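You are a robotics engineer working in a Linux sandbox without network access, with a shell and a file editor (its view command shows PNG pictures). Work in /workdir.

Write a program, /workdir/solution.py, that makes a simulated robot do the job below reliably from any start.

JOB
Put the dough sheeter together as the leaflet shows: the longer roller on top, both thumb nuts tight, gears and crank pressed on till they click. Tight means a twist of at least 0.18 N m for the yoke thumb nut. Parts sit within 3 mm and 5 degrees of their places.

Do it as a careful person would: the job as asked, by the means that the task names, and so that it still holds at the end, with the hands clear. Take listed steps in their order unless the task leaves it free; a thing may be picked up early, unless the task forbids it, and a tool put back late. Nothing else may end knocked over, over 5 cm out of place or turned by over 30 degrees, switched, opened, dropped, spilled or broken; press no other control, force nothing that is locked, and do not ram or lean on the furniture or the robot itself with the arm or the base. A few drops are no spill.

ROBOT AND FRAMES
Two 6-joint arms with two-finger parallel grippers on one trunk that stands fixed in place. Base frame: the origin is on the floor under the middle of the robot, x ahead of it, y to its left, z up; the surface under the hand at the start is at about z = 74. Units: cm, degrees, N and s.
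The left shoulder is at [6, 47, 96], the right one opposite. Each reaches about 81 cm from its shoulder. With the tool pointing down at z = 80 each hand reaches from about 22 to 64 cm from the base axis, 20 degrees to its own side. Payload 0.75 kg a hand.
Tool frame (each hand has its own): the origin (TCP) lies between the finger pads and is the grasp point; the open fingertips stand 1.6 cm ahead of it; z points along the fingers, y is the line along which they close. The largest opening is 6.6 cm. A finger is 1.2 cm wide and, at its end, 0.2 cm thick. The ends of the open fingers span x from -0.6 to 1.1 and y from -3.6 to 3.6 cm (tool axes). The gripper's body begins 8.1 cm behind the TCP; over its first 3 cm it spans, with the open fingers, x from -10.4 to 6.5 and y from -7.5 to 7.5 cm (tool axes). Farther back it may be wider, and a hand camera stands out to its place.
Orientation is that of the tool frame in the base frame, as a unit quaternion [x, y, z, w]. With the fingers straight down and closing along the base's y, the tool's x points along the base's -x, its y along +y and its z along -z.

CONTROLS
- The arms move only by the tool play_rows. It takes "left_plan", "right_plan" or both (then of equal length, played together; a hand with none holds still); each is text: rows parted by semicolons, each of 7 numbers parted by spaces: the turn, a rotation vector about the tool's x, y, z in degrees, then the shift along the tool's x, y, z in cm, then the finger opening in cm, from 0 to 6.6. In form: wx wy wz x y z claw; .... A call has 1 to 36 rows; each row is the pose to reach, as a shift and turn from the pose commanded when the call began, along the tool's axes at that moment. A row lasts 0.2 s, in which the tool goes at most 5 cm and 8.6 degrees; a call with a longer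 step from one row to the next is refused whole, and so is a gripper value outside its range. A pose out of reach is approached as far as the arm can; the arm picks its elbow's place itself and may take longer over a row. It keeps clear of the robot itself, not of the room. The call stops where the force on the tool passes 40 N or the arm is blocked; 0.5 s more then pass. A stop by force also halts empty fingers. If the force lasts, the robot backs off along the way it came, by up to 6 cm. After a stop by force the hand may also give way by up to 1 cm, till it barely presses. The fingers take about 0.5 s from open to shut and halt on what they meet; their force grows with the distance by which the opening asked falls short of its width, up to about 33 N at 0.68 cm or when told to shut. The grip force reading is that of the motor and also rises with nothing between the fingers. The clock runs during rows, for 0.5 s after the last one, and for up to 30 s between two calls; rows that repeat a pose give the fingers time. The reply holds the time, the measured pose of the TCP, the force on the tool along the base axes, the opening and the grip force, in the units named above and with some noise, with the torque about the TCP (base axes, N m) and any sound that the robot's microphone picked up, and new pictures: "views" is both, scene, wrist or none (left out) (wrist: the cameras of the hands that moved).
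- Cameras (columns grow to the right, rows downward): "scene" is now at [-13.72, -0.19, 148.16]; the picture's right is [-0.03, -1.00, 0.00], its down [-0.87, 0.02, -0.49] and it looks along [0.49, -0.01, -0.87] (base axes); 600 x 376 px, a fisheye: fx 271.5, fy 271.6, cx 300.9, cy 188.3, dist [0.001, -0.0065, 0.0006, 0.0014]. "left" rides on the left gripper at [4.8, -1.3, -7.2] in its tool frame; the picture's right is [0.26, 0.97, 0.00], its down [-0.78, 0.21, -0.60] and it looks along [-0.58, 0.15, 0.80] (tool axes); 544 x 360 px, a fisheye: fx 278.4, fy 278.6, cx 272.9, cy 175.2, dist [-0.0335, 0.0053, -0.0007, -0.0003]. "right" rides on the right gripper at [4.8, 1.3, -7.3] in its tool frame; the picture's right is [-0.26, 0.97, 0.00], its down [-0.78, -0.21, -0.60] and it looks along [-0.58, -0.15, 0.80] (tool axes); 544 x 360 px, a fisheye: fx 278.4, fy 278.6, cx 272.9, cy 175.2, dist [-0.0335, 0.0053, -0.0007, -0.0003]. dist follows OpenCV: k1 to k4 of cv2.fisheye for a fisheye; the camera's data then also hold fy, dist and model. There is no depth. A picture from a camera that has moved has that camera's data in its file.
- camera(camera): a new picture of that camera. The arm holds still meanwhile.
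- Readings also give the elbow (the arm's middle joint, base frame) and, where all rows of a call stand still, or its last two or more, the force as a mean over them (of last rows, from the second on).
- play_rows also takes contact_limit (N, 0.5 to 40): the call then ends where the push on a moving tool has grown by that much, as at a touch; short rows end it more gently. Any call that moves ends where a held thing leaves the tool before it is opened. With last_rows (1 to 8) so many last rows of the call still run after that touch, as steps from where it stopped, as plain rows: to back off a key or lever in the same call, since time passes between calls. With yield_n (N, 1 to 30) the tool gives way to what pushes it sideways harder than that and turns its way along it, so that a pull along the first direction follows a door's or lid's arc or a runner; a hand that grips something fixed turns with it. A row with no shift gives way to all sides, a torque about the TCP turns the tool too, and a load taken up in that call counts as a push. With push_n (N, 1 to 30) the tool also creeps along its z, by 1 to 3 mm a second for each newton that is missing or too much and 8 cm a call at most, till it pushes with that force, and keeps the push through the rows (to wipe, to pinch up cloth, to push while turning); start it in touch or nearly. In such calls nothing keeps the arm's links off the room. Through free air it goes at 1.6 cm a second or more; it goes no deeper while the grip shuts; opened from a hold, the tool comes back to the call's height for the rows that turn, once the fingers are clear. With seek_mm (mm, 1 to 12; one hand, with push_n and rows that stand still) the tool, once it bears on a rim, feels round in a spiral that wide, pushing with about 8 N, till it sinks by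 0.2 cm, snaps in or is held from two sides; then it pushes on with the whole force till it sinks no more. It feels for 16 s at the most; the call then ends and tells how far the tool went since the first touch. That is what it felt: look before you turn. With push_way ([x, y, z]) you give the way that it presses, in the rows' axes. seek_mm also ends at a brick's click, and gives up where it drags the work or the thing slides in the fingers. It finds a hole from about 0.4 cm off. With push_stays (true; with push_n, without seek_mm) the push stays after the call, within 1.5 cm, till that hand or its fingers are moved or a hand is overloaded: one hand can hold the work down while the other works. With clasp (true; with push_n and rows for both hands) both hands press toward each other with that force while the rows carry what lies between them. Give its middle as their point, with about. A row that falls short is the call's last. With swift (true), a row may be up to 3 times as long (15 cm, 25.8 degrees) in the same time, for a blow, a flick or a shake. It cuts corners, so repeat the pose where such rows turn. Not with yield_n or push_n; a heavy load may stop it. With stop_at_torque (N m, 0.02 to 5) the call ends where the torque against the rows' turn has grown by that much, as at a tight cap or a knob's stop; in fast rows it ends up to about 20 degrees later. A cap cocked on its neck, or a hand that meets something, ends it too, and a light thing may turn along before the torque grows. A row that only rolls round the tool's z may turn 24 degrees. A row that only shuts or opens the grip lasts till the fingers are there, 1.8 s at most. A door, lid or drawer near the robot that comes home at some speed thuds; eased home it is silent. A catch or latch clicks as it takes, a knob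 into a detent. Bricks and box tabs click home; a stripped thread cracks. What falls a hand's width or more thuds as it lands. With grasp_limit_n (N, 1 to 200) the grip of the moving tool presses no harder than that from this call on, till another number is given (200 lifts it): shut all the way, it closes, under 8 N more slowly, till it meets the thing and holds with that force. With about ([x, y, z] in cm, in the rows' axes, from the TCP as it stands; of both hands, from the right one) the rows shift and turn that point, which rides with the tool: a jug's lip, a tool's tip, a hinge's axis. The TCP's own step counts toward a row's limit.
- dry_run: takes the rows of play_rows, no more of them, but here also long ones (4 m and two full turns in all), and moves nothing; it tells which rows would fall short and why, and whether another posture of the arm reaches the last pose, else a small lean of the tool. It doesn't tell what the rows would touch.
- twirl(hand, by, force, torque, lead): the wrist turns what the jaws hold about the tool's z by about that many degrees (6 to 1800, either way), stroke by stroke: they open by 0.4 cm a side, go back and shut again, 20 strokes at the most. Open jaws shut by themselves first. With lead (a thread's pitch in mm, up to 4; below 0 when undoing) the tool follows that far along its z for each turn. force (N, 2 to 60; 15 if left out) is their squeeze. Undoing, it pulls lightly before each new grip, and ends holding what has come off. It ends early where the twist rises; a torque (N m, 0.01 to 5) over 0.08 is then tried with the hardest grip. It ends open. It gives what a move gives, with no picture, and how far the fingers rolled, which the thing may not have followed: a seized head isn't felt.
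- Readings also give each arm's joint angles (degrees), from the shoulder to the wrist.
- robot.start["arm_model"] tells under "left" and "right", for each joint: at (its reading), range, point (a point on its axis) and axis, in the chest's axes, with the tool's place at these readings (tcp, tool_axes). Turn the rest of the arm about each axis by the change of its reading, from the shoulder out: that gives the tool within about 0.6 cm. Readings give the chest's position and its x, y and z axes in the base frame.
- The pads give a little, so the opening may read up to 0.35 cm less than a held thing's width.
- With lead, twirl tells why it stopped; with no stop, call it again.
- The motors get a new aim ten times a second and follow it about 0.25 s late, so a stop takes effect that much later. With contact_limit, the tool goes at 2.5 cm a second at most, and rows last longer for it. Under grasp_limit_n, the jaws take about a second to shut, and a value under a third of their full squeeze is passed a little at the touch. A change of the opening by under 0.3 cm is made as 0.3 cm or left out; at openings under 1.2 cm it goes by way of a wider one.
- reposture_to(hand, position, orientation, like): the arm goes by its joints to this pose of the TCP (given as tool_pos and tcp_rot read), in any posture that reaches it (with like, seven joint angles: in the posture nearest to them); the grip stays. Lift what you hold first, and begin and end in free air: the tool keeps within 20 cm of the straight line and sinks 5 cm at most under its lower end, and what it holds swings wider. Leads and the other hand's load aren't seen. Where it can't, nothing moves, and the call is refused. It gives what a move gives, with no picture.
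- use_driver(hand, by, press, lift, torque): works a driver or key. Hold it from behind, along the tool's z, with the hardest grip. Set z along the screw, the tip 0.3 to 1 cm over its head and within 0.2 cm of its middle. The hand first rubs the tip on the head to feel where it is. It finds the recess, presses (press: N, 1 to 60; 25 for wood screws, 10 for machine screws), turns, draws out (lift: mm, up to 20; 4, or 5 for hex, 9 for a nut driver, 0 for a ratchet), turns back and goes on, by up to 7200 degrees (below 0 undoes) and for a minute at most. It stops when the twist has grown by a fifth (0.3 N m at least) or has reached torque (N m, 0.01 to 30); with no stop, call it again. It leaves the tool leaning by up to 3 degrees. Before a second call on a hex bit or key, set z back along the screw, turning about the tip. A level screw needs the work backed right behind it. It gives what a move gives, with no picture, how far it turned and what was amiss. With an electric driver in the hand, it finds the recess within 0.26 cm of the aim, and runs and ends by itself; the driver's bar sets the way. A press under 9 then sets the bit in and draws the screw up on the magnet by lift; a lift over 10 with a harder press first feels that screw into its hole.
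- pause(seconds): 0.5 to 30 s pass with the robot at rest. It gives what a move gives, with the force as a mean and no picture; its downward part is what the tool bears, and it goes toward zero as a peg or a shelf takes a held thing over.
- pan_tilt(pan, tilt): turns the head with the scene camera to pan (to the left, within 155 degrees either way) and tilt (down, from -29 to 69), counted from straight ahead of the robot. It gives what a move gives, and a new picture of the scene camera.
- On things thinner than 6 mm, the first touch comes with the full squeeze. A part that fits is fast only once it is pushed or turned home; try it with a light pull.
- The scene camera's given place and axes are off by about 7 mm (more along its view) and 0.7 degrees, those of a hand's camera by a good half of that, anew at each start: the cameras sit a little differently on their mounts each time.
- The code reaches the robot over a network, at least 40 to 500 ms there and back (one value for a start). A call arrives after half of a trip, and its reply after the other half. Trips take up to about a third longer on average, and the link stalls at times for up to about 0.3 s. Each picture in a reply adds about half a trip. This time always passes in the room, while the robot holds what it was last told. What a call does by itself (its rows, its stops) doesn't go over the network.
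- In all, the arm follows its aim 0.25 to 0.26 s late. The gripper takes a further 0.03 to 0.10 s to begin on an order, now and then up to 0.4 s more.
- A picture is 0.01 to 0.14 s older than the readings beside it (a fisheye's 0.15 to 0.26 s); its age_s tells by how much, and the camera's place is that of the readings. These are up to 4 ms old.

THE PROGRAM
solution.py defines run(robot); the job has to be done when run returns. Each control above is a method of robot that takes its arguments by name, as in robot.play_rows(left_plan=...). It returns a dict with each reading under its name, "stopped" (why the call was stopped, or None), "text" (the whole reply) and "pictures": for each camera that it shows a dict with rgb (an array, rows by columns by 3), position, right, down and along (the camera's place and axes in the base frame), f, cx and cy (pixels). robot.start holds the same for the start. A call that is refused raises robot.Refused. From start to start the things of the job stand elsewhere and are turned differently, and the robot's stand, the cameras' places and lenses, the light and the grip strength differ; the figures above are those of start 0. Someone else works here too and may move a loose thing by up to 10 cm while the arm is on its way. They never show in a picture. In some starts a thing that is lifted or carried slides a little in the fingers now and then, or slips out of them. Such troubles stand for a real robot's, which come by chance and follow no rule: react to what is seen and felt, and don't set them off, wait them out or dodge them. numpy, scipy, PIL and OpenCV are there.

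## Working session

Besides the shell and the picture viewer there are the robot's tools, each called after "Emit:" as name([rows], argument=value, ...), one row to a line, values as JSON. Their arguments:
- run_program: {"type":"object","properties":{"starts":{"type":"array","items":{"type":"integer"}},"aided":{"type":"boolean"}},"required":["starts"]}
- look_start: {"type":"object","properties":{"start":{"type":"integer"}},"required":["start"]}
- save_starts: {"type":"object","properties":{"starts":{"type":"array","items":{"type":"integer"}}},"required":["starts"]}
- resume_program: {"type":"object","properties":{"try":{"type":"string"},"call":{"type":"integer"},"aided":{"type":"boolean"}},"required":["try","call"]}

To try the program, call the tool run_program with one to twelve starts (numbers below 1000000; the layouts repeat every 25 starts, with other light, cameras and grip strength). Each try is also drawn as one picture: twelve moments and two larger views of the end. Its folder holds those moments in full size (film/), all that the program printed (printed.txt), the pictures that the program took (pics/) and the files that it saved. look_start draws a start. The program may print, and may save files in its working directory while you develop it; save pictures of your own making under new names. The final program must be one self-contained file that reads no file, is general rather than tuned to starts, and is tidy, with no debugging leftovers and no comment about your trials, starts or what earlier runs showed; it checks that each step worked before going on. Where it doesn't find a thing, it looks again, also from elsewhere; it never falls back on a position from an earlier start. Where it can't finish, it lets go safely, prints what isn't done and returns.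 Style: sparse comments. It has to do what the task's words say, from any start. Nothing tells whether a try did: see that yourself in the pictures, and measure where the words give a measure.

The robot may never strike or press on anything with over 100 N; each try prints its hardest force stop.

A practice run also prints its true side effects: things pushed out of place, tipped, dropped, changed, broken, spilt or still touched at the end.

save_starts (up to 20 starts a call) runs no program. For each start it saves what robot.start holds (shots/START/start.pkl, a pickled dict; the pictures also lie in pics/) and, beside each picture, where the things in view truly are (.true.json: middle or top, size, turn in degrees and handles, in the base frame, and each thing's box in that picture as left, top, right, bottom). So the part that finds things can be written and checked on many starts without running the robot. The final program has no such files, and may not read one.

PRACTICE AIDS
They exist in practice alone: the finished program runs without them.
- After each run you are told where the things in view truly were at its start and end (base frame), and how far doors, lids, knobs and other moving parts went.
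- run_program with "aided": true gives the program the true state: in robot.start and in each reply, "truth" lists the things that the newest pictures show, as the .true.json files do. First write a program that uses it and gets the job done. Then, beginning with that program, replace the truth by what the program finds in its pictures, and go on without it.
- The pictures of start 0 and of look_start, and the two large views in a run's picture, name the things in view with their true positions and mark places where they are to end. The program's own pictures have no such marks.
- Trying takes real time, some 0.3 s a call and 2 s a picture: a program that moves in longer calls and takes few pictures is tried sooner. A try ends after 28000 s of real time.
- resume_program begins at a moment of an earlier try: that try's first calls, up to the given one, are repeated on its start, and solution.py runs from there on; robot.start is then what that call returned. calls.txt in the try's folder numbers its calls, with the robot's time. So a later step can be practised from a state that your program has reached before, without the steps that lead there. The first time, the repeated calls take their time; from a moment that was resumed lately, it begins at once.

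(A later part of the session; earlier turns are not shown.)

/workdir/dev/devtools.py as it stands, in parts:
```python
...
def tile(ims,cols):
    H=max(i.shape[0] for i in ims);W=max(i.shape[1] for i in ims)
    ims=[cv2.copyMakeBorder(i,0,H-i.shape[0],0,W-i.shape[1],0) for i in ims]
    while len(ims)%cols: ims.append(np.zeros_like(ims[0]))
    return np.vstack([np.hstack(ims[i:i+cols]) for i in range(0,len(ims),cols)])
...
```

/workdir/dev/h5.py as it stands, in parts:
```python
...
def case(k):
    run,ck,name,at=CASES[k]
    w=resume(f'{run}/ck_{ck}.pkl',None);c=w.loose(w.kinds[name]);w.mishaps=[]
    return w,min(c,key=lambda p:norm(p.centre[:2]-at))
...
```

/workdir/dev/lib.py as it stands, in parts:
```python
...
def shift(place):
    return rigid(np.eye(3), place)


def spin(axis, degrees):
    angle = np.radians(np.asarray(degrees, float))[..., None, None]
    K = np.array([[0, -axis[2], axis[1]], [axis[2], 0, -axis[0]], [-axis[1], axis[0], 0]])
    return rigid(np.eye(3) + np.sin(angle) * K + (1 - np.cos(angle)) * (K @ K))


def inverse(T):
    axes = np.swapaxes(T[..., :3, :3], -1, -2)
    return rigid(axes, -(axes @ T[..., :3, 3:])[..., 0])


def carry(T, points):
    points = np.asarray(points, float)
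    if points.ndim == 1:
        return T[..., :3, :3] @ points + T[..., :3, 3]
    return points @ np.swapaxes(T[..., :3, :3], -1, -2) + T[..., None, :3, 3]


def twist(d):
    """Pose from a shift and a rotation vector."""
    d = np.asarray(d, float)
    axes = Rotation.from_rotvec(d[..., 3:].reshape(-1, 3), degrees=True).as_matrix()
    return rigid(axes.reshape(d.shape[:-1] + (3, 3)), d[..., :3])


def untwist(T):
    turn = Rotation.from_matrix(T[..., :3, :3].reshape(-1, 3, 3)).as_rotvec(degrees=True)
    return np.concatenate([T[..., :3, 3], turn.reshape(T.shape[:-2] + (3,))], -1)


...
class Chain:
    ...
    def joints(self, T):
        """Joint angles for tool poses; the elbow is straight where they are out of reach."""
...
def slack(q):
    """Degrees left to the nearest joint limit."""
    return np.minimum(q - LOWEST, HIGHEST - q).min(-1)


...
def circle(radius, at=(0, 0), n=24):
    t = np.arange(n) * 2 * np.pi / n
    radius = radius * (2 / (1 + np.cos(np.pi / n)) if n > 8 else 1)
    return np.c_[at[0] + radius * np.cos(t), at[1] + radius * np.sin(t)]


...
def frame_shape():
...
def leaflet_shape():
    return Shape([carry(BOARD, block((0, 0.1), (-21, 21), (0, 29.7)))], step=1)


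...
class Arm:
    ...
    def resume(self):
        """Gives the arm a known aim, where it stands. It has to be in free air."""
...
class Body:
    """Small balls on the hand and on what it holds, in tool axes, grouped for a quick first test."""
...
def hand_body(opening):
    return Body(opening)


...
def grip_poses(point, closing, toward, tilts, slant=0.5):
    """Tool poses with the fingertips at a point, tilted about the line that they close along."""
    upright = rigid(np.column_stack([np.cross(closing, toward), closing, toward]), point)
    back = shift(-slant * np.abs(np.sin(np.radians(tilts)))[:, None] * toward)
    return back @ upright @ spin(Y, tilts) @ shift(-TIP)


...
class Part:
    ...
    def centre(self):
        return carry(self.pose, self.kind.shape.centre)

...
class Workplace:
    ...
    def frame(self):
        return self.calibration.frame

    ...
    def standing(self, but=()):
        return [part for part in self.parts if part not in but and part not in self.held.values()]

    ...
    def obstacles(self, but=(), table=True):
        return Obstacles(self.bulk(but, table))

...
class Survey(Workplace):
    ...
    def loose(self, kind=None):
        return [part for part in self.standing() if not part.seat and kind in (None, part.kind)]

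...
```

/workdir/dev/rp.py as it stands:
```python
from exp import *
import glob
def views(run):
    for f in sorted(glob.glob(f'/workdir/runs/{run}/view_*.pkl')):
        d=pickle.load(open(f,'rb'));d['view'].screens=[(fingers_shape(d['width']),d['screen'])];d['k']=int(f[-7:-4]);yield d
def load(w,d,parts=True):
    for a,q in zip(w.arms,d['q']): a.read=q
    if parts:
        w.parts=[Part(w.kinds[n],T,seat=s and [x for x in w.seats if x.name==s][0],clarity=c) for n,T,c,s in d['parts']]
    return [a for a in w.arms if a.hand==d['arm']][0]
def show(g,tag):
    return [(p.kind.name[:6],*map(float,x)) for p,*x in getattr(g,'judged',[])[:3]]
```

View /workdir/runs/051_start129/film.png

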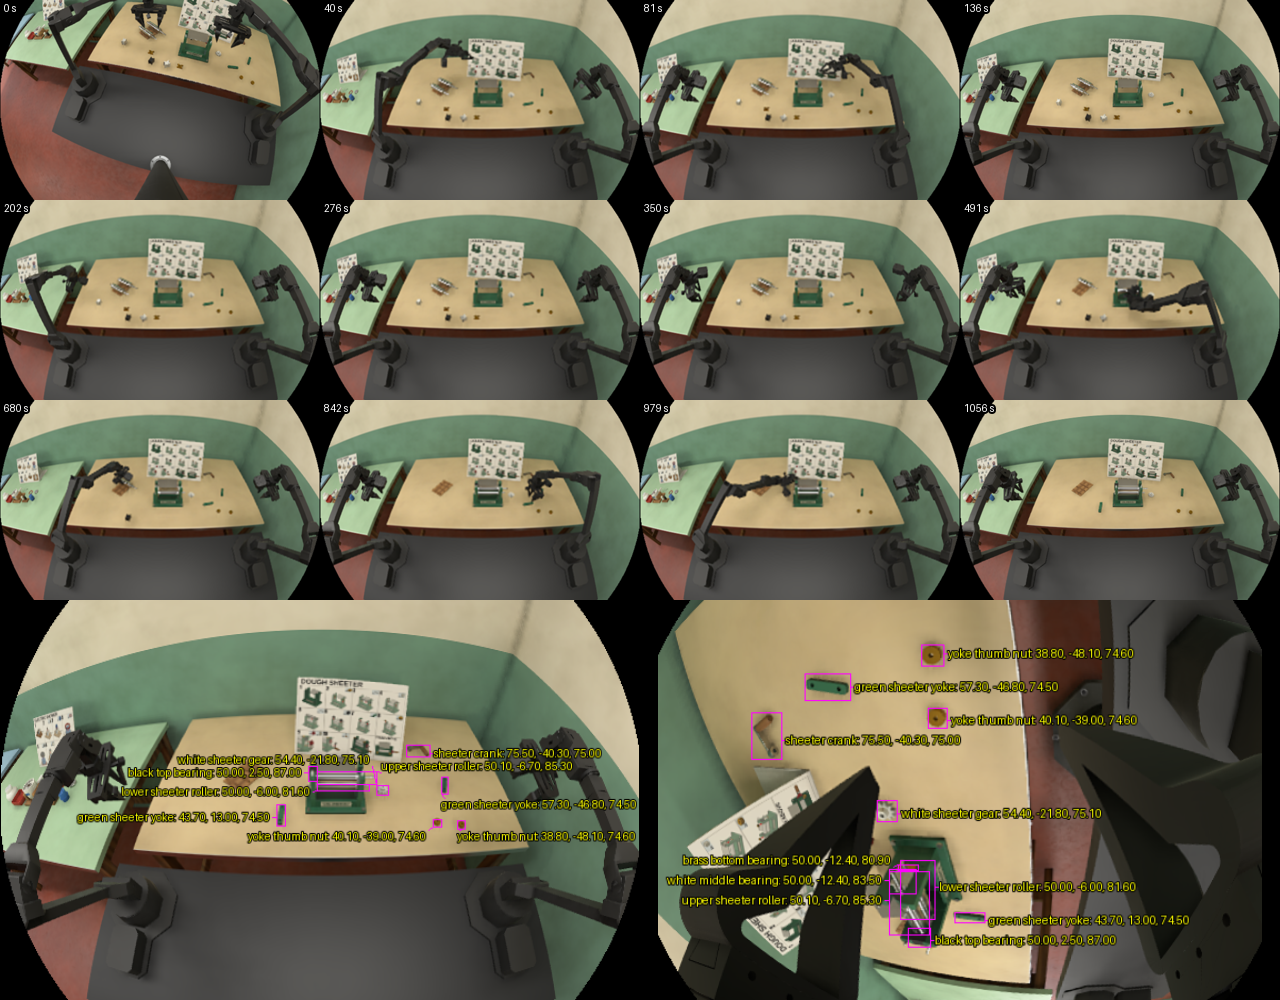

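```bash
cd /workdir; cat src/40_arm.py; cat dev/h6.py; sed -n 1,173p src/10_space.py | grep -n "" | sed -n 85,173p
```

```text
# ---------------------------------------------------------------- the arms

OPEN = 6.6
PARKED = np.array([-5, -35, 122, 0, 80, 0.0])
# How far the joints give to weight (degrees per N m) and to friction (degrees, and more per N m).
SAG = np.array([0, 0.135, 0.15, 0.5, 0.3, 0])
STICK = np.array([0.13, 0.35, 0.25, 0.17, 0.2, 0.25])
STICK_LOADED = np.array([0, 0.05, 0.06, 0, 0, 0])
GIVE = np.array([0.97, 0.15, 0.2, 0.75, 0.5, 2])
SCATTER = np.array([0.05, 0.12, 0.15, 0.12, 0.12, 0.15])


class Stopped(Setback):
    pass


class Arm:
    """One arm. Its readings are off by constant joint offsets, which the calibration finds."""

    def __init__(self, robot, hand, side):
        self.robot, self.hand, self.side = robot, hand, side
        self.nominal = Chain(side, shift(robot.start['chest position']) @ shift([6, -47 * side, 0]))
        self.chain = self.nominal
        self.offsets = np.zeros(6)
        axes = [[-0.2562 * side, 0.9666, 0], [-0.776, -0.2057 * side, -0.5962], [-0.5762, -0.1528 * side, 0.8029]]
        self.design_mount = self.mount = twist(untwist(rigid(np.transpose(axes), [4.84, 1.27 * side, -7.26])))
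        self.opening, self.load = OPEN, 0.0
        self.learned = np.zeros((2, 6))
        self.finger_shapes, self.sounds = {}, []
        self.lens = View(robot.start['pictures'][hand])
        self.note(robot.start)
        self.aim, self.lost = None, True
        self.way_out = None

    def note(self, reply):
        """Takes in a reply; the joint angles are sharpened with the other rounded readings."""
        self.reply = reply
        self.sounds += re.findall(r'^heard: (.*)', reply.get('text', ''), re.M)
        q = np.delete(np.array(self.reading('joint angles'), float), 2)
        tool = self.nominal.tool(q)
        turn = Rotation.from_quat(self.reading('tcp_rot')) * Rotation.from_matrix(tool[:3, :3]).inv()
        miss = np.r_[self.reading('tool_pos') - tool[:3, 3], turn.as_rotvec(degrees=True)]
        noise = np.repeat([0.012, 0.05], 3)
        A = self.nominal.jacobian(q) / noise[:, None]
        self.read = q + np.linalg.solve(A.T @ A + np.eye(6) / 0.035 ** 2, A.T @ (miss / noise))

    def reading(self, name):
        return np.array(self.reply[f'{self.hand}_{name}'])

    @property
    def q(self):
        return self.read + self.offsets

    @property
    def tool(self):
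        return self.chain.tool(self.q)

    @property
    def width(self):
        return float(self.reading('width'))

    def fingers(self):
        gap = round(self.width, 2)
        if gap not in self.finger_shapes:
            self.finger_shapes = {gap: fingers_shape(gap)}
        return self.finger_shapes[gap]

    def look(self):
        picture = self.robot.camera(camera=self.hand)['pictures'][self.hand]
        return View(picture, self.tool @ self.mount, [(self.fingers(), self.tool)])

    def reposed(self, read, view):
        """An earlier picture, placed by the present calibration."""
        tool = self.chain.tool(read + self.offsets)
        view.pose, view.screens = tool @ self.mount, [(view.screens[0][0], tool)]
        return view

    def lead(self, q, way):
        """How far the aim has to run ahead of joints that move one way (+1 or -1)."""
        torques = self.chain.weight_torques(q, self.load)
        return (way * (STICK + STICK_LOADED * np.abs(torques)) - SAG * torques
                + np.where(way > 0, self.learned[1], self.learned[0]))

    def slack_aim(self):
        """The aim that leaves the arm where it stands, with no pull on its friction."""
        return self.read + (self.lead(self.q, np.ones(6)) + self.lead(self.q, -np.ones(6))) / 2

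    def resume(self):
        """Gives the arm a known aim, where it stands. It has to be in free air."""
        aim = self.slack_aim()
        T = self.nominal.tool(aim)
        self.note(self.robot.reposture_to(
            hand=self.hand, position=T[:3, 3].tolist(), like=np.insert(aim, 2, 0).tolist(),
            orientation=Rotation.from_matrix(T[:3, :3]).as_quat().tolist()))
        self.aim, self.lost = aim, False

    def send(self, steps, **options):
        """Plays poses relative to the present aim."""
        rows = ';'.join(' '.join(f'{v:.4f}' for v in (*d[3:], *d[:3], self.opening)) for d in untwist(steps))
        self.note(self.robot.play_rows(**{f'{self.hand}_plan': rows}, **options))
        return self.reply['stopped'] or ('a pose is out of reach' if 'out of reach' in self.reply['text'] else None)

    def play(self, aims, **options):
        """Plays aims for the joints, with more rows between those that lie too far apart."""
        aims = np.vstack([self.aim, aims])
        T = self.nominal.tool(aims)
        d = untwist(inverse(T[:-1]) @ T[1:])
        turns = np.abs(np.diff(aims, axis=0))
        parts = np.where(turns[:, :5].any(1), np.maximum(norm(d[:, :3], axis=1) / 4.7, norm(d[:, 3:], axis=1) / 8.2), turns[:, 5] / 23)
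        rows = np.vstack([np.linspace(a, b, int(n) + 2)[1:] for a, b, n in zip(aims, aims[1:], parts)])
        for batch in np.array_split(rows, -(-len(rows) // 36)):
            stopped = self.send(inverse(self.nominal.tool(self.aim)) @ self.nominal.tool(batch), **options)
            self.aim = self.read.copy() if stopped else batch[-1]
            if stopped:
                self.lost = True
                raise Stopped(f'the {self.hand} arm stopped: {stopped}')

    def follow(self, path, pace=3.5, rest=0, extra=0.0, **options):
        """Follows joint angles at pace (cm a row), with the aim led by what weight and friction take."""
        path = np.vstack([self.q, path])
        T = self.chain.tool(path)
        d = untwist(inverse(T[:-1]) @ T[1:])
        cost = np.max([norm(d[:, :3], axis=1), norm(d[:, 3:], axis=1) / 2.1, np.abs(np.diff(path, axis=0)).max(1) / 3], 0)
        clock = np.r_[0, np.cumsum(cost / pace + 1e-9)]
        rows = int(clock[-1] + min(clock[-1], 1.5)) + 1
        speed = np.minimum(1, (np.minimum(np.arange(rows), np.arange(rows)[::-1]) + 1) / 2.5)
        times = np.r_[0, np.cumsum(speed)] / speed.sum() * clock[-1]
        path = np.column_stack([np.interp(times, clock, angles) for angles in path.T])
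        leads = self.lead(path, 1), self.lead(path, -1)
        lead, anchor, way, aims = self.aim - self.read, path[0], np.zeros(6), []
        for k in range(1, len(path)):
            moves = np.abs(path[k] - anchor) > 0.03
            way = np.where(moves, np.sign(path[k] - anchor), way)
            anchor = np.where(moves, path[k], anchor)
            wanted = np.where(moves, np.where(way > 0, leads[0][k], leads[1][k]) + extra, lead)
            if k == 1 and np.abs(wanted - lead).max() > 0.5:
                aims.append(path[0] - self.offsets + lead + 0.75 * (wanted - lead))
            lead = wanted
            aims.append(anchor - self.offsets + lead)
        self.play(aims + aims[-1:] * rest, **options)
        return way

    def learn(self, goal, way):
        miss = np.clip(goal - self.q, -0.5, 0.5)
        self.learned += 0.2 * miss * [way < 0, way > 0]

    def settle(self, goal, tolerance, axes=np.eye(3), point=TIP, tries=6):
        """Nudges joints until a point of the tool is within tolerance (shift and turn, along axes) of its goal."""
        extra = np.zeros((2, 6))
        for _ in range(tries):
            tool = self.tool
            turn = untwist(goal @ inverse(tool))[3:]
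            miss = np.r_[(carry(goal, point) - carry(tool, point)) @ axes, turn @ axes] / tolerance
            if np.abs(miss).max() < 1:
                return True
            J = self.chain.jacobian(self.q)
            J = np.r_[axes.T @ (J[:3] + np.radians(np.cross(J[3:].T, tool[:3, :3] @ point)).T), axes.T @ J[3:]]
            J /= np.asarray(tolerance)[:, None]
            choices = []
            for used in lattice(*[[0, 1]] * 6)[1:]:
                A = J * used
                step = np.linalg.solve(A.T @ A + 0.3 * np.eye(6), A.T @ miss)
                step[np.abs(step) < 0.035] = 0
                noise = ((J * SCATTER * (step != 0)) ** 2).sum()
                choices.append((((J @ step - miss) ** 2).sum() + 0.3 * noise + 1e3 * (not step.any()), step))
            step = min(choices, key=lambda choice: choice[0])[1]
            wanted = self.q + step
            way = self.follow([wanted], extra=np.where(step > 0, extra[1], extra[0]))
            extra += np.clip(wanted - self.q, -0.6, 0.6) * [way < 0, way > 0]
        return False

    def slide(self, goal, pace=1.5, **options):
        """Moves the tool straight to a pose."""
        path = self.chain.joints(glide(self.tool, goal))
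        if slack(path).min() < -4 or np.abs(np.diff(np.vstack([self.q, path]), axis=0)).max() > 25:
            raise Setback(f'the {self.hand} arm cannot go straight there')
        return path[-1], self.follow(path, pace, **options)

    def back_out(self, pace=1.2):
        """Leaves a tight spot by the way that was noted on going in."""
        self.slide(self.way_out, pace, rest=2)
        if norm((self.tool - self.way_out)[:3, 3]) > 2.5:
            raise Setback(f'the {self.hand} hand is caught')
        self.way_out = None

    def push(self, force, at):
        """Presses from where the arm stands with a force (N, base axes) through a point. Returns the force felt.

        A hard push ends as a blocked arm, but only after it has come to its full force.
        """
        J = self.chain.jacobian(self.q)
        moment = np.cross(at - self.tool[:3, 3], force) / 100
        try:
            self.play([self.slack_aim() + GIVE * (np.degrees(J[:3]).T @ force / 100 + J[3:].T @ moment)] * 4)
        except Stopped as stop:
            if 'left the tool' in str(stop):
                raise
            return force
        return -self.reading('mean force')

    def heard(self, *words):
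        return any(word in sound for sound in self.sounds for word in words)

    def grip(self, opening, force=200):
        self.opening = float(np.clip(opening, 0, OPEN))
        if self.send(np.array([EYE]), grasp_limit_n=force):
            self.aim, self.lost = self.read.copy(), True
from h5 import *
class Map:
    def __init__(s,w,p,sc=12):
        s.im=np.full((40*sc,34*sc,3),255,np.uint8);s.c=p.centre;s.sc=sc;s.w,s.p=w,p
    def dots(s,P,col,r=1):
        for x,y in np.asarray(P)[:,:2]: cv2.circle(s.im,(int((s.c[1]+17-y)*s.sc),int((s.c[0]+16-x)*s.sc)),r,col,-1)
    def scene(s,title):
        w=s.w
        for o in w.standing(): s.dots(carry(o.pose,o.kind.outline),(0,150,0) if o is s.p else (0,0,0))
        s.dots(carry(w.frame,w.frame_shape.points),(90,90,90),0);s.dots(carry(w.leaflet,leaflet_shape().points),(0,180,180))
        cv2.putText(s.im,title,(5,15),0,.5,(0,0,0));cv2.rectangle(s.im,(0,0),s.im.shape[1::-1],(0,0,0));return s.im
if __name__=='__main__':
  ims=[]
  for k in eval(sys.argv[1]):
    w,p=case(k);pl=Planner(w,p);rng=w.rng;m=Map(w,p)
    for arm,cols in zip(w.arms,(((255,120,0),(255,210,160)),((0,0,255),(170,170,255)))):
      for op,col in zip((6.6,0.0),cols[::-1]):
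        n=150000
        pts=np.c_[p.centre[:2]+rng.uniform(-16,16,(n,2)),np.full(n,74.5)]
        T=pl.poking_poses(pts,TIP+rng.choice([-1,1],(n,1))*op/2*Y)
        q=arm.chain.joints(T);ok=slack(q-arm.offsets)>1.2;T,q,pts=T[ok],q[ok],pts[ok]
        cell=(pts[:,0]//1.5*1000+pts[:,1]//1.5);o=np.argsort(cell,kind='stable');rank=np.arange(len(o))-np.searchsorted(cell[o],cell[o]);keep=o[rank<25]
        q,pts=q[keep],pts[keep]
        g=pl.obstacles.gap(arm.chain,hand_body(op),q,.2)>.1
        m.dots(pts[g],col,2)
    ims.append(m.scene(f'{k} {CASES[k][0]} {p.kind.name}'))
  cv2.imwrite('../tmp/a.png',tile(ims,4))
85:    d = untwist(inverse(start) @ end)
86:    n = int(max(norm(d[:3]) / step, norm(d[3:]) / (4 * step))) + 2
87:    return start @ twist(np.linspace(0, 1, n)[:, None] * d)
88:
89:
90:# ---------------------------------------------------------------- kinematics
91:
92:UPPER_ARM = np.array([5.955, 0, 30])
93:FOREARM, HAND = 30.0, 19.97
94:LOWEST = np.array([-100, -75, 24, -165, 10, -170])
95:HIGHEST = np.array([130, 71, 150, 165, 123, 170])
96:LIFT_LIMIT = 10.7  # N m of weight that the shoulder can raise; it holds and lowers more
97:
98:
99:@dataclass
100:class Chain:
101:    side: int
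102:    base: np.ndarray
103:
104:    def links(self, q):
105:        """Frames of the six joints and of the tool."""
106:        q = np.asarray(q, float)
107:        s = self.side
108:        waist = self.base @ spin(Z, s * q[..., 0])
109:        upper = waist @ spin(Y, q[..., 1])
110:        elbow = upper @ shift(UPPER_ARM) @ spin(Y, q[..., 2])
111:        roll = elbow @ shift(FOREARM * Z) @ spin(Z, s * q[..., 3])
112:        pitch = roll @ spin(Y, q[..., 4])
113:        turn = pitch @ spin(Z, s * q[..., 5])
114:        return waist, upper, elbow, roll, pitch, turn, turn @ shift(HAND * Z)
115:
116:    def tool(self, q):
117:        return self.links(q)[-1]
118:
119:    def joints(self, T):
120:        """Joint angles for tool poses; the elbow is straight where they are out of reach."""
121:        T = inverse(self.base) @ T
122:        d = carry(T, -HAND * Z)
123:        upper, lead = norm(UPPER_ARM), np.arctan2(UPPER_ARM[0], UPPER_ARM[2])
124:        cos = np.clip(((d * d).sum(-1) - upper ** 2 - FOREARM ** 2) / (2 * upper * FOREARM), -1, 1)
125:        bend = np.arccos(cos)
126:        lean = (np.arctan2(np.hypot(d[..., 0], d[..., 1]), d[..., 2])
127:                - np.arctan2(FOREARM * np.sin(bend), upper + FOREARM * cos))
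128:        waist, q2, q3 = np.degrees([np.arctan2(d[..., 1], d[..., 0]), lean - lead, bend + lead])
129:        M = inverse(spin(Z, waist) @ spin(Y, q2 + q3)) @ T
130:        roll, pitch, turn = np.degrees([np.arctan2(M[..., 1, 2], M[..., 0, 2]),
131:                                        np.arccos(np.clip(M[..., 2, 2], -1, 1)),
132:                                        np.arctan2(M[..., 2, 1], -M[..., 2, 0])])
133:        return np.stack([self.side * waist, q2, q3, self.side * roll, pitch, self.side * turn], -1)
134:
135:    def jacobian(self, q):
136:        """Shift and turn of the tool, along the base axes, for a degree of each joint."""
137:        *frames, tool = self.links(q)
138:        axes = np.array([f[:3, :3] @ a for f, a in
139:                         zip(frames, (self.side * Z, Y, Y, self.side * Z, Y, self.side * Z))])
140:        levers = tool[:3, 3] - np.array([f[:3, 3] for f in frames])
141:        return np.c_[np.radians(np.cross(axes, levers)), axes].T
142:
143:    def weight_torques(self, q, load=0.0):
144:        """Torque of the arm's weight, and of a load in kg, on each joint (N m)."""
145:        *frames, tool = self.links(q)
146:        masses = ((0.8, carry(frames[1], 0.65 * UPPER_ARM), 2), (0.7, carry(frames[2], 16.5 * Z), 3),
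147:                  (0.9, carry(tool, -0.7 * X - 10.5 * Z), 6), (load, tool[..., :3, 3], 6))
148:        torques = np.zeros(np.shape(q))
149:        for j, axis in enumerate((self.side * Z, Y, Y, self.side * Z, Y, self.side * Z)):
150:            about = frames[j][..., :3, :3] @ axis
151:            for mass, at, last in masses:
152:                if j < last:
153:                    lever = (at - frames[j][..., :3, 3]) / 100
154:                    torques[..., j] += (np.cross(lever, -9.81 * mass * Z) * about).sum(-1)
155:        return torques
156:
157:
158:def shoulder_torque(q, load):
159:    """The shoulder's share of Chain.weight_torques, in closed form."""
160:    _, q2, q3, q4, q5, _ = np.radians(np.moveaxis(q, -1, 0))
161:    elbow, forearm = UPPER_ARM[0] * np.cos(q2) + UPPER_ARM[2] * np.sin(q2), np.sin(q2 + q3)
162:    hand = forearm * np.cos(q5) + np.cos(q2 + q3) * np.sin(q5) * np.cos(q4)
163:    return 0.0981 * ((2.12 + load) * elbow + (38.55 + FOREARM * load) * forearm + (8.5 + HAND * load) * hand)
164:
165:
166:def slack(q):
167:    """Degrees left to the nearest joint limit."""
168:    return np.minimum(q - LOWEST, HIGHEST - q).min(-1)
169:
170:
171:def travel(a, b):
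172:    """Rough time of a joint move, in seconds."""
173:    return (np.abs(a - b) / [25, 25, 30, 40, 40, 50]).max(-1) + (np.abs(a - b) / 300).sum(-1)
```

```bash
cd /workdir; cat src/60_kinds.py
```

```text
# ---------------------------------------------------------------- the parts

SPARE = 0.7
THREAD, PITCH = 0.6, 0.1
MAKESHIFT = 14
TILTS = np.arange(-60, 61, 7.5)
LEANING = (TILTS / 30) ** 2


def grip_poses(point, closing, toward, tilts, slant=0.5):
    """Tool poses with the fingertips at a point, tilted about the line that they close along."""
    upright = rigid(np.column_stack([np.cross(closing, toward), closing, toward]), point)
    back = shift(-slant * np.abs(np.sin(np.radians(tilts)))[:, None] * toward)
    return back @ upright @ spin(Y, tilts) @ shift(-TIP)


def turns_about(axis, step):
    return spin(axis, np.arange(0, 360, step))


def products(a, b):
    return (a[:, None] @ b[None]).reshape(-1, 4, 4)


def flips(height):
    return np.array([EYE, shift(height * Z) @ spin(X, 180)])


@dataclass
class Grips:
    """Tool poses in a part's axes, with the part's width between the fingers and a cost for each."""
    tools: np.ndarray
    widths: np.ndarray
    costs: np.ndarray

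    def __post_init__(self):
        self.widths, self.costs = (np.broadcast_to(a, self.tools.shape[:-2]) for a in (self.widths, self.costs))

    def __getitem__(self, i):
        return Grips(self.tools[i], self.widths[i], self.costs[i])

    def __add__(self, other):
        return Grips(*map(np.concatenate, zip(vars(self).values(), vars(other).values())))

    def __len__(self):
        return len(self.tools)

    def gaps(self, obstacles, pose, spare, enough):
        gaps = np.zeros(len(self))
        for width in np.unique(self.widths):
            same = self.widths == width
            gaps[same] = obstacles.hand_gap(hand_body(round(width + spare, 1)), pose @ self.tools[same], enough)
        return gaps


NO_GRIPS = Grips(np.zeros((0, 4, 4)), 0, 0)


class Kind:
    """What parts of one kind have in common.

    turns are the moves that leave a part the same to the fingers, rests the ways it can lie on the table.
    """

    def __init__(self, name, colour, shape, bulk, turns, rests, grips=(), weight=0.03, painted=None):
        self.name, self.colour, self.shape, self.bulk, self.turns, self.weight = name, colour, shape, bulk, turns, weight
        self.painted = painted or shape.solids
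        self.solid = Obstacles(bulk)
        self.outline = shape.points[::max(1, len(shape.points) // 400)]
        self.rests = [self.grounded(T) for T in rests]
        grips = sum(grips, NO_GRIPS)
        self.grips = grips[grips.gaps(self.solid, EYE, 0.5, 0.1) > 0.05]

    def lowest(self, pose):
        return carry(pose, np.vstack(self.shape.solids))[:, 2].min()

    def grounded(self, pose):
        return shift(-np.r_[carry(pose, self.shape.centre)[:2], self.lowest(pose)]) @ pose

    def tilted(self, angle):
        """Ways to stand aslant on the table from which it falls upright, and not far."""
        poses = [self.grounded(T) for T in spin(X, angle) @ turns_about(Z, 15) @ self.rests[0]]
        return [T for T in poses if (carry(T, self.shape.centre) - carry(self.rests[0], self.shape.centre))[2] < 1.5]

    def alike(self, a, b):
        d = untwist(inverse(a) @ b @ self.turns)
        return ((norm(d[:, :3], axis=1) < 1) & (norm(d[:, 3:], axis=1) < 21)).any()

    def upright(self, pose):
        return (pose @ self.turns)[:, 2, :3].dot(self.rests[0][2, :3]).max() > 0.95

    def holds_firmly(self, tool):
        """Whether a tool pose is much like one of the grips that serve at the seat."""
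        proper = products(self.turns, self.grips.tools[self.grips.costs < MAKESHIFT])
        return ((norm(carry(proper, TIP) - carry(tool, TIP), axis=1) < 0.8) & (np.abs(proper[:, :3, 1] @ tool[:3, 1]) > 0.95)).any()

    def extents(self, grasps, splay=0.0):
        """How far a part so held reaches toward each of the two pads."""
        x, y, z = np.moveaxis(carry(grasps, self.outline) - TIP, -1, 0)
        pinched = (z < 0.1) & (np.abs(x) < 0.7 - 0.35 * z)
        return np.column_stack([np.where(pinched, side * y + splay * z, -9).max(1) for side in (1, -1)])

    def squeezed(self, grasp, width):
        """What becomes of a slanted grasp when the pads turn the part till they are so far apart."""
        turns = lattice([0], [0], [0], np.arange(-39, 40, 3), [0], np.arange(-39, 40, 3))
        grasps = shift(TIP) @ twist(turns) @ shift(-TIP) @ grasp
        extents = self.extents(grasps)
        k = (np.abs(extents.sum(1) - width - 0.1) + norm(turns, axis=1) / 200).argmin()
        return shift(np.diff(extents[k]) / 2 * Y) @ grasps[k]

    def makeshift_grips(self, tools):
        """Those of any tool poses that would hold the part, centred on it, and dearer the less square they are."""
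        line = np.arange(-3.2, 3.21, 0.08)
        points = carry(tools, TIP - 0.2 * Z + line[:, None] * Y)
        inside = self.solid.nearest(points) < 0
        ends = np.c_[inside.argmax(1), len(line) - 1 - inside[:, ::-1].argmax(1)]
        touches = np.take_along_axis(points, ends[..., None], 1)
        normals = unit(np.stack([self.solid.nearest(touches + 0.2 * a) - self.solid.nearest(touches - 0.2 * a)
                                 for a in np.eye(3)], -1))
        slant = angle_between(normals * [[-1], [1]], tools[:, None, :3, 1]).max(1)
        tools = tools @ shift(line[ends].mean(1)[:, None] * Y)
        widths = 2 * self.extents(inverse(tools), 0.1).max(1)
        lever = norm(touches.mean(1) - self.shape.centre, axis=1) * self.weight / 0.03
        grips = Grips(tools, np.ceil(4 * widths) / 4, MAKESHIFT + slant / 2.5 + lever)
        return grips[inside.any(1) & (slant < 35) & (lever < 15) & (widths > 0.3) & (widths < OPEN - SPARE - 0.25)]


HALF_TURNS = turns_about(Z, 180)


def bearing_kind(name, colour, height, top, bottom, level):
    grips = [Grips(grip_poses(level * Z, X, -Z, TILTS), 2.3, LEANING)]
    grips += [Grips(grip_poses(height / 2 * Z, closing, -Z, np.arange(45, 316, 15), 0) @ shift(height / 5 * Z), width, 5)
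              for closing, width in ((X, 2.3), (Y, 3.6))]
    bulk = [crate((-1.15, 1.15), (-1.2, 1.2), (0, height))] + [crate((s * 0.87, s * 1.15), (-1.8, 1.8), (0, height)) for s in SIDES]
    same = top == bottom
    return Kind(name, colour, bearing_shape(height, top, bottom), bulk,
                products(HALF_TURNS, flips(height)) if same else HALF_TURNS,
                [EYE, spin(Y, 90), spin(X, 90)] + [spin(X, 180)] * (not same), grips)


def roller_kind(name, end):
    grips = [Grips(grip_poses([-deep, 0, along], s * Y, -X, TILTS[2:-2], 0), 3.6, LEANING[2:-2] + along ** 2 + 6 * (0.6 - deep))
             for s in SIDES for along in (-1.5, 0, 1.5) for deep in (0.3, 0.6)]
    bulk = [rod(1.8, -BARREL * Z, BARREL * Z), rod(0.6, -JOURNAL * Z, end * Z)]
    return Kind(name, 'steel', roller_shape(end), bulk, turns_about(Z, 7.5), [spin(X, 90)], grips, weight=0.3)


def yoke_kind():
    grips = [Grips(grip_poses([0, y, 0.22], X, -Z, TILTS), 1.8, LEANING + abs(y)) for y in (0, -1.5, 1.5)]
    grips += [Grips(grip_poses(0.5 * (Z - X), s * Z, -X, TILTS[::2]), 1.0, 4) for s in SIDES]
    return Kind('yoke', 'green', yoke_shape(), [crate((-0.9, 0.9), (-4, 4), (0, 1))], products(HALF_TURNS, flips(1)),
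                [EYE, spin(Y, 90)], grips)


def nut_kind():
    """It looks alike both ways up, but takes the thread only from below."""
    from_above = grip_poses(0.25 * Z, X, -Z, TILTS, 0.4)
    grips = [Grips(flip @ from_above, 2.5, LEANING) for flip in flips(1.2)]
    grips += [Grips(grip_poses(0.6 * Z - 0.4 * X, Z, -X, TILTS[8:9]), 1.2, MAKESHIFT)]
    return Kind('thumb nut', 'brass', nut_shape(), [rod(1.26, (0, 0, 0), 1.2 * Z)], turns_about(Z, 15), [EYE, spin(X, 90)], grips)


def gear_kind(name, colour):
    grips = [Grips(grip_poses(1.2 * Z, X, -Z, TILTS), 2.06, LEANING / 2),
             Grips(grip_poses(1.7 * Z, X, -Z, np.array([-100, -90, -75, 75, 90, 100]), 0) @ shift(0.4 * Z), 2.06, 4),
             Grips(grip_poses(0.45 * Z, X, -Z, np.arange(-180, 180, 15), 0) @ shift(0.25 * Z), 4.3, MAKESHIFT)]
    return Kind(name, colour, gear_shape(), [rod(2.17, (0, 0, 0), 0.95 * Z), rod(1.03, 0.95 * Z, 2.2 * Z)],
                turns_about(Z, 12), [EYE, spin(X, 180), spin(X, 132), spin(X, 90)], grips)


def crank_kind():
    steep = np.arange(0, 91, 7.5)
    grips = [Grips(grip_poses([0, -0.35 * t, level], s * X, -Z, -s * t * steep), 2.1, 8 * (level - 0.65) + (steep / 60) ** 2)
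             for s in SIDES for t in SIDES for level in (0.65, 0.85)]
    grips += [Grips(grip_poses([3, 0.55 * t, 0.25], s * Z, t * Y, TILTS), 0.5, MAKESHIFT + LEANING) for s in SIDES for t in SIDES]
    grips += [Grips(grip_poses([6, 0, level], s * X, -Z, np.arange(-135, 136, 15), 0) @ shift(0.45 * Z), 1.88, MAKESHIFT + level / 4)
              for s in SIDES for level in (2, 3.5)]
    bulk = [rod(1.06, (0, 0, 0), 1.4 * Z), crate((0, 6.9), (-0.75, 0.75), (0, 0.5)), rod(0.95, (6, 0, 0.5), (6, 0, 6))]
    shape = crank_shape()
    return Kind('crank', 'wood', shape, bulk, EYE[None], [spin(X, 90) @ spin(Z, -1), spin(X, -90) @ spin(Z, 1), EYE],
                grips, weight=0.07, painted=shape.solids[2:])


def make_kinds():
    rest = rest_shape()
    kinds = [bearing_kind('bottom bearing', 'brass', 1.4, 1, 0, 0.25), bearing_kind('middle bearing', 'white', 3.7, 1, 1, 2.15),
             bearing_kind('top bearing', 'black', 3.4, 0, 1, 2.15), roller_kind('lower roller', 10.75),
             roller_kind('upper roller', 12.25), yoke_kind(), nut_kind(), gear_kind('white gear', 'white'),
             gear_kind('red gear', 'red'), crank_kind(),
             Kind('roller rest', 'wood', rest, [crate(*np.c_[s.min(0), s.max(0)]) for s in rest.solids], HALF_TURNS, [EYE])]
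    return {kind.name: kind for kind in kinds}


@dataclass(eq=False)
class Part:
    kind: Kind
    pose: np.ndarray
    grasp: np.ndarray = None
    seat: 'Seat' = None
    home: np.ndarray = None  # its pose once it is down in that seat
    clicked: bool = False
    steady: bool = True  # the pictures show plainly how it sits in the fingers
    certain: bool = True  # a roller is, once two pictures agree on its shaft
    clarity: float = 0

    @property
    def centre(self):
        return carry(self.pose, self.kind.shape.centre)

    def grip(self, width, cost=0):
        return Grips(inverse(self.grasp), width, cost)

    def matches(self, other):
        return other.kind is self.kind and self.kind.alike(self.pose, other.pose)


@dataclass(eq=False)
class Catch:
    """A rim on which a part may snag, so far short of its seat.

    The part passes it leaning by a twist, and feels for the way by swaying; both are in the frame's axes.
    Pressed so far beyond the rim, it has passed once it has sunk by sink.
    """
    distance: float
    sways: np.ndarray
    lean: np.ndarray = 0
    press: float = 0.65
    sink: float = 0.3


@dataclass(eq=False)
class Seat:
    """Where a part belongs, in the frame's axes.

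    It goes in along way, is guided for the last depth cm and is let go at one of the shorts, or on its thread.
    """
    name: str
    kind: Kind
    pose: np.ndarray
    way: np.ndarray
    depth: float
    catches: list
    shorts: tuple = (0,)
    turns: np.ndarray = None
    thread: float = 0

    @property
    def snaps(self):
        return bool(self.way[1])

    def short_by(self, distance):
        return shift(-np.asarray(distance, float)[..., None] * self.way) @ self.pose


def make_seats(kinds):
    """In the leaflet's order."""
    x, y, z, roll, pitch, yaw = np.eye(6)

    def pair(name, place, level, top, last=None, press=0.65, **more):
        return [Seat(f'{word} {name}', kinds[name], shift([place, s * CHEEK, level]) @ spin(Z, 90), -Z, top - level,
                     [Catch(top - level, np.array([x, y, 6 * yaw]), press=press)] + ([last(s)] if last else []), **more)
                for word, s in (('left', 1), ('right', -1))]

    def barrel_end(side):
        return Catch(1.7, np.array([0.5 * x, y, 6 * roll]), side * (0.25 * y + 1.5 * roll))

    def pin(_side):
        return Catch(1.0, np.array([x, 0.5 * y + np.degrees(0.5 / STUD) * yaw, 0 * x]))

    def roller(name, level):
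        """The barrel dips one end between the bearings' flanges, and is then drawn toward that end."""
        return [Seat(name, kinds[name], shift(level * Z) @ spin(X, 90), -Z, POST_TOP + 1.8 - level,
                     [Catch(distance, np.array([0.5 * x, y, 3 * yaw]), aside * y + 3 * roll, sink=sink)
                      for distance, aside, sink in ((2.05, 0.45, 0.3), (1.4, -0.4, 0.45))])]

    def on_shaft(name, place, level, depth, *catches, **more):
        return [Seat(name, kinds[name], shift([0, place, level]) @ spin(X, 90), Y, depth,
                     [Catch(depth, np.array([x, z, 6 * pitch]), press=0.82, sink=0.5), *catches], **more)]

    teeth = Catch(0.95, np.array([45 * pitch, 0.5 * z, 0.5 * x]))
    drops = tuple(np.arange(0, 3.6, 0.35))
    return (pair('bottom bearing', 0, SLOT_FLOOR, POST_TOP, shorts=drops) + roller('lower roller', LOWER_AXIS)
            + pair('middle bearing', 0, LOWER_AXIS, POST_TOP, barrel_end) + roller('upper roller', UPPER_AXIS)
            + pair('top bearing', 0, UPPER_AXIS, POST_TOP, barrel_end)
            + pair('yoke', 0, POST_TOP, STUD_TOP, pin) + pair('thumb nut', -STUD, POST_TOP + 1, STUD_TOP, press=0.75, thread=THREAD)
            + on_shaft('white gear', -JOURNAL, LOWER_AXIS, 2.0) + on_shaft('red gear', -JOURNAL, UPPER_AXIS, 3.5, teeth)
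            + on_shaft('crank', -JOURNAL - 2.2, UPPER_AXIS, 1.3, turns=turns_about(Z, 15)))
```

```bash
cd /workdir/dev; grep -n checkpoint ../runs/051_start129/log.txt | tail -3; sed -n '/checkpoint s7/,$p' ../runs/051_start129/log.txt | head -60 | cut -c1-200; cat > k1.py <<'E'
from rp import *
lib.say=lambda *a:None
def case(run='051_start129',ck='s6'):
    w=resume(f'{run}/ck_{ck}.pkl',None);w.mishaps=[];return w
def reach_map(w,arm,body,tip,obst,z=1.0,gens=60,n=1500,xs=(52,80),ys=(-28,22)):
    rng=w.rng;nx,ny=xs[1]-xs[0],ys[1]-ys[0]
    room=np.full((nx,ny),-9.0);R=np.tile(EYE,(nx,ny,1,1))
    for g in range(gens):
        if g<3: i,j=rng.integers(nx,size=n),rng.integers(ny,size=n);T=spin(Z,rng.uniform(0,360,n))@spin(Y,rng.uniform(90,170,n))@spin(Z,rng.uniform(0,360,n))
        else:
            have=np.argwhere(room>max(-1.0,min(-0.3,room.max()-1)));p=have[rng.integers(len(have),size=n*3)]
            d=np.round(rng.normal(0,1.5,(n*3,2))).astype(int);i,j=np.clip(p[:,0]+d[:,0],0,nx-1),np.clip(p[:,1]+d[:,1],0,ny-1)
            k=np.flatnonzero(room[i,j]<0.45)[:n];i,j,p=i[k],j[k],p[k]
            T=twist(np.c_[np.zeros((len(k),3)),rng.normal(0,1,(len(k),3))*rng.choice([1.5,4,12,40],(len(k),1))])@R[p[:,0],p[:,1]]
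        tools=shift(np.c_[xs[0]+i,ys[0]+j,np.full(len(i),TABLE+z)])@T@shift(-tip)
        q=arm.chain.joints(tools);r=np.minimum(.5,(slack(q-arm.offsets)-1)/4);k=r>room[i,j]
        if k.any(): r[k]=np.minimum(r[k],obst.gap(arm.chain,body,q[k],.5))
        for a in np.argsort(r):
            if r[a]>room[i[a],j[a]]: room[i[a],j[a]]=r[a];R[i[a],j[a]]=T[a]
    return room,R
def picture(w,maps,title,xs=(52,80),ys=(-28,22),sc=8):
    im=np.full((44*sc,56*sc,3),255,np.uint8)
    px=lambda x,y:(int((25-y)*sc),int((84-x)*sc))
    for k,(room,col) in enumerate(zip(maps,((255,120,0),(0,0,255)))):
        for i,j in np.argwhere(room>.15): cv2.circle(im,px(xs[0]+i,ys[0]+j),3-k*2+k,col,-1 if k else 1)
    for o in w.standing():
        for p in carry(o.pose,o.kind.outline): cv2.circle(im,px(*p[:2]),0,(0,0,0),-1)
    for p in carry(w.frame,w.frame_shape.points): cv2.circle(im,px(*p[:2]),0,(0,120,0),-1)
    for p in carry(w.leaflet,leaflet_shape().points): cv2.circle(im,px(*p[:2]),1,(0,180,180),-1)
    cv2.putText(im,title,(5,15),0,.5,(0,0,0));cv2.rectangle(im,(0,0),im.shape[1::-1],(0,0,0));return im
if __name__=='__main__':
    w=case();print(w.frame[:3,3],w.leaflet[:3,3],untwist(w.leaflet)[5])
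    for p in w.loose(): print(p.kind.name,p.centre.round(1),round(untwist(p.pose)[5]))
    p=min(w.loose(),key=lambda p:norm(p.centre[:2]-[64,-2]));obst=w.obstacles(but=[p]);ims=[]
    K=w.kinds['yoke']
    tools=[('fingers',hand_body(0.0),TIP),('open',hand_body(6.6),TIP+3.3*Y)]
    for tilt in (-60,-48,-25,25,48):
        g=grip_poses([0,-3,0.3],np.sign(tilt)*X,-Z,np.array([tilt]))[0];o=carry(inverse(g),K.outline)
        tools.append((f'yoke {tilt}',Body(1.8,o),o[norm(o-TIP,axis=1).argsort()[-20:]].mean(0)))
    for name,body,tip in tools:
        t=time.time();ms=[reach_map(w,a,body,tip,obst)[0] for a in w.arms];ims.append(picture(w,ms,name));print(name,tip.round(1),time.time()-t,flush=True)
    cv2.imwrite('../tmp/a.png',tile(ims,3))
E
timeout 570 python k1.py
```

```text
143:== checkpoint s5 after call 221
178:== checkpoint s6 after call 259
203:== checkpoint s7 after call 282
== checkpoint s7 after call 282
  push top bearing [64.03 -2.01 75.7 ] 2.06 True ('left', array([-1.83, -6.16]), array([64.24, -5.38, 75.7 ])) call 282
  efforts inf inf
  [view 71 table]
  hover [ 0.15  0.17  0.   -0.01  0.    0.19] 13.97 16
  at part [-0.11 -0.01 -0.03 -0.02  0.04 -0.03] open 4.2
  width 1.71 of 1.8 z [ 0.  0. -1.] [-4.1 -1.3  1. ]
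  [view 72 hold]
  hold  [-0.01  0.    0.02  0.23  0.05  0.16] q 0.7 | loose [-0.04 -0.02  0.07  1.36 -0.12  0.18] 0.72
  laid [37.16 -4.39 74.  ] [ 0.11  0.09 -0.04  0.29 -0.23  0.  ] [0.8 0.3 5.5]
  [view 73 table]
  [view 74 table]
  hover [-0.38 -0.05 -0.01  0.01  0.05 -0.33] 10.38 16
  at part [ 0.03  0.12  0.02  0.4  -0.09  0.08] open 4.2
  width 1.71 of 1.8 z [ 0.74  0.11 -0.67] [-0.7  3.8  3.2]
  [view 75 hold]
  hold  [ 0.07 -0.02  0.01  0.11  0.25  0.63] q 0.54 | loose [-0.29  0.02  0.63  0.04 -0.08  0.45] 0.65
  push top bearing [64.03 -2.01 75.7 ] 1.67 False ('left', array([ 0.91, -3.52]), array([65.01, -4.06, 75.7 ])) call 303
  efforts inf inf
  [view 76 hold]
  hold  [-0.03 -0.03  0.01  0.11  0.35  0.1 ] q 0.57 | loose [-0.29  0.    0.47  0.1   0.21 -0.31] 0.67
  behind [ 0.11 -0.15  0.07 -0.63 -0.26  0.25] [0.6 0.  0.2]
  pushed [-0.06  0.11 -0.21 -0.07  0.06  0.08] [-6.2  4.1  1.8]
  [view 78 hold]
  hold SLID [-0.03 -0.    0.   -0.07 -0.   -0.27] q 0.54 | loose [-0.27  0.04  0.43  0.17 -1.84 -0.72] 0.67
  push top bearing [65.16 -4.64 75.7 ] 1.29 False ('left', array([ 3.12, -1.67]), array([67.25, -5.83, 75.7 ])) call 316
  efforts inf inf
  [view 81 hold]
  hold  [ 0.01 -0.    0.   -0.01 -0.11 -0.05] q 0.63 | loose [ 0.01 -0.    0.01 -0.01 -0.19 -0.06] 0.63
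  behind [ 0.08 -0.04 -0.02 -0.44 -0.05 -0.15] [-4.2  2.9  1.1]
  pushed [ 0.22  0.35 -0.24  0.36 -0.25  0.4 ] [-3.   2.8  1.7]
  [view 83 hold]
  hold  [-0.   -0.   -0.   -0.02  0.   -0.11] q 0.63 | loose [-0.01 -0.    0.   -0.1   0.02 -0.17] 0.63
  push top bearing [67.35 -5.85 75.7 ] 0 True None call 330
  laid [44.55 12.64 74.  ] [ 0.09  0.07 -0.09  0.12 -0.02 -0.08] [-2.4  5.   5.7]
  [view 86 table]
  push top bearing [67.35 -5.85 75.7 ] 0 True None call 336
SETBACK right top bearing the top bearing cannot be reached call 336
  push top bearing [67.35 -5.85 75.7 ] 0 True None call 336
SETBACK right top bearing the top bearing cannot be reached call 336
  push top bearing [67.35 -5.85 75.7 ] 0 True None call 336
SETBACK right top bearing the top bearing cannot be reached call 336
SETBACK right top bearing the top bearing cannot be reached call 336
SETBACK right top bearing the top bearing cannot be reached call 336
SETBACK right top bearing the top bearing cannot be reached call 336
SETBACK right top bearing the top bearing cannot be reached call 336
FAILED Setback('the top bearing cannot be reached') call 336
Traceback (most recent call last):
  File "/workdir/dev/exp.py", line 20, in job
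    try: w.assemble();note('DONE')
         ~~~~~~~~~~^^
  File "/workdir/dev/lib.py", line 2934, in assemble
    self.persist(self.fit, seat)
    ~~~~~~~~~~~~^^^^^^^^^^^^^^^^
  File "/workdir/dev/lib.py", line 2923, in persist
    raise Setback(str(setback)) from None
lib.Setback: the top bearing cannot be reached

t 1056.2 cpu 146 views 86 MB 219
[50.88 -5.36 73.94] [ 72.42 -10.87  74.  ] -6.954690430701656
top bearing [64.  -2.  75.7] 46
yoke [ 47.  -33.4  74.5] 12
red gear [ 63.4 -14.3  75.1] 129
white gear [ 55.3 -22.2  75.1] -1
crank [ 76.2 -40.8  75. ] -59
top bearing [35.5 19.5 75.7] 76
yoke [ 58.1 -47.3  74.5] 70
roller rest [62.8 28.2 74.7] 146
thumb nut [ 39.6 -48.4  74.6] 0
thumb nut [ 40.8 -39.3  74.6] 10
fingers [0.3 0.  1.6] 43.1723747253418
open [0.3 3.3 1.6] 46.560717821121216
yoke -60 [-3.  -0.   7.8] 40.13125681877136
yoke -48 [-4.2  0.   6.9] 41.006280183792114
yoke -25 [-6.  -0.   4.6] 46.23877716064453
yoke 25 [6.7 0.  4.6] 43.38056230545044
yoke 48 [4.9 0.  6.9] 38.11226940155029
```

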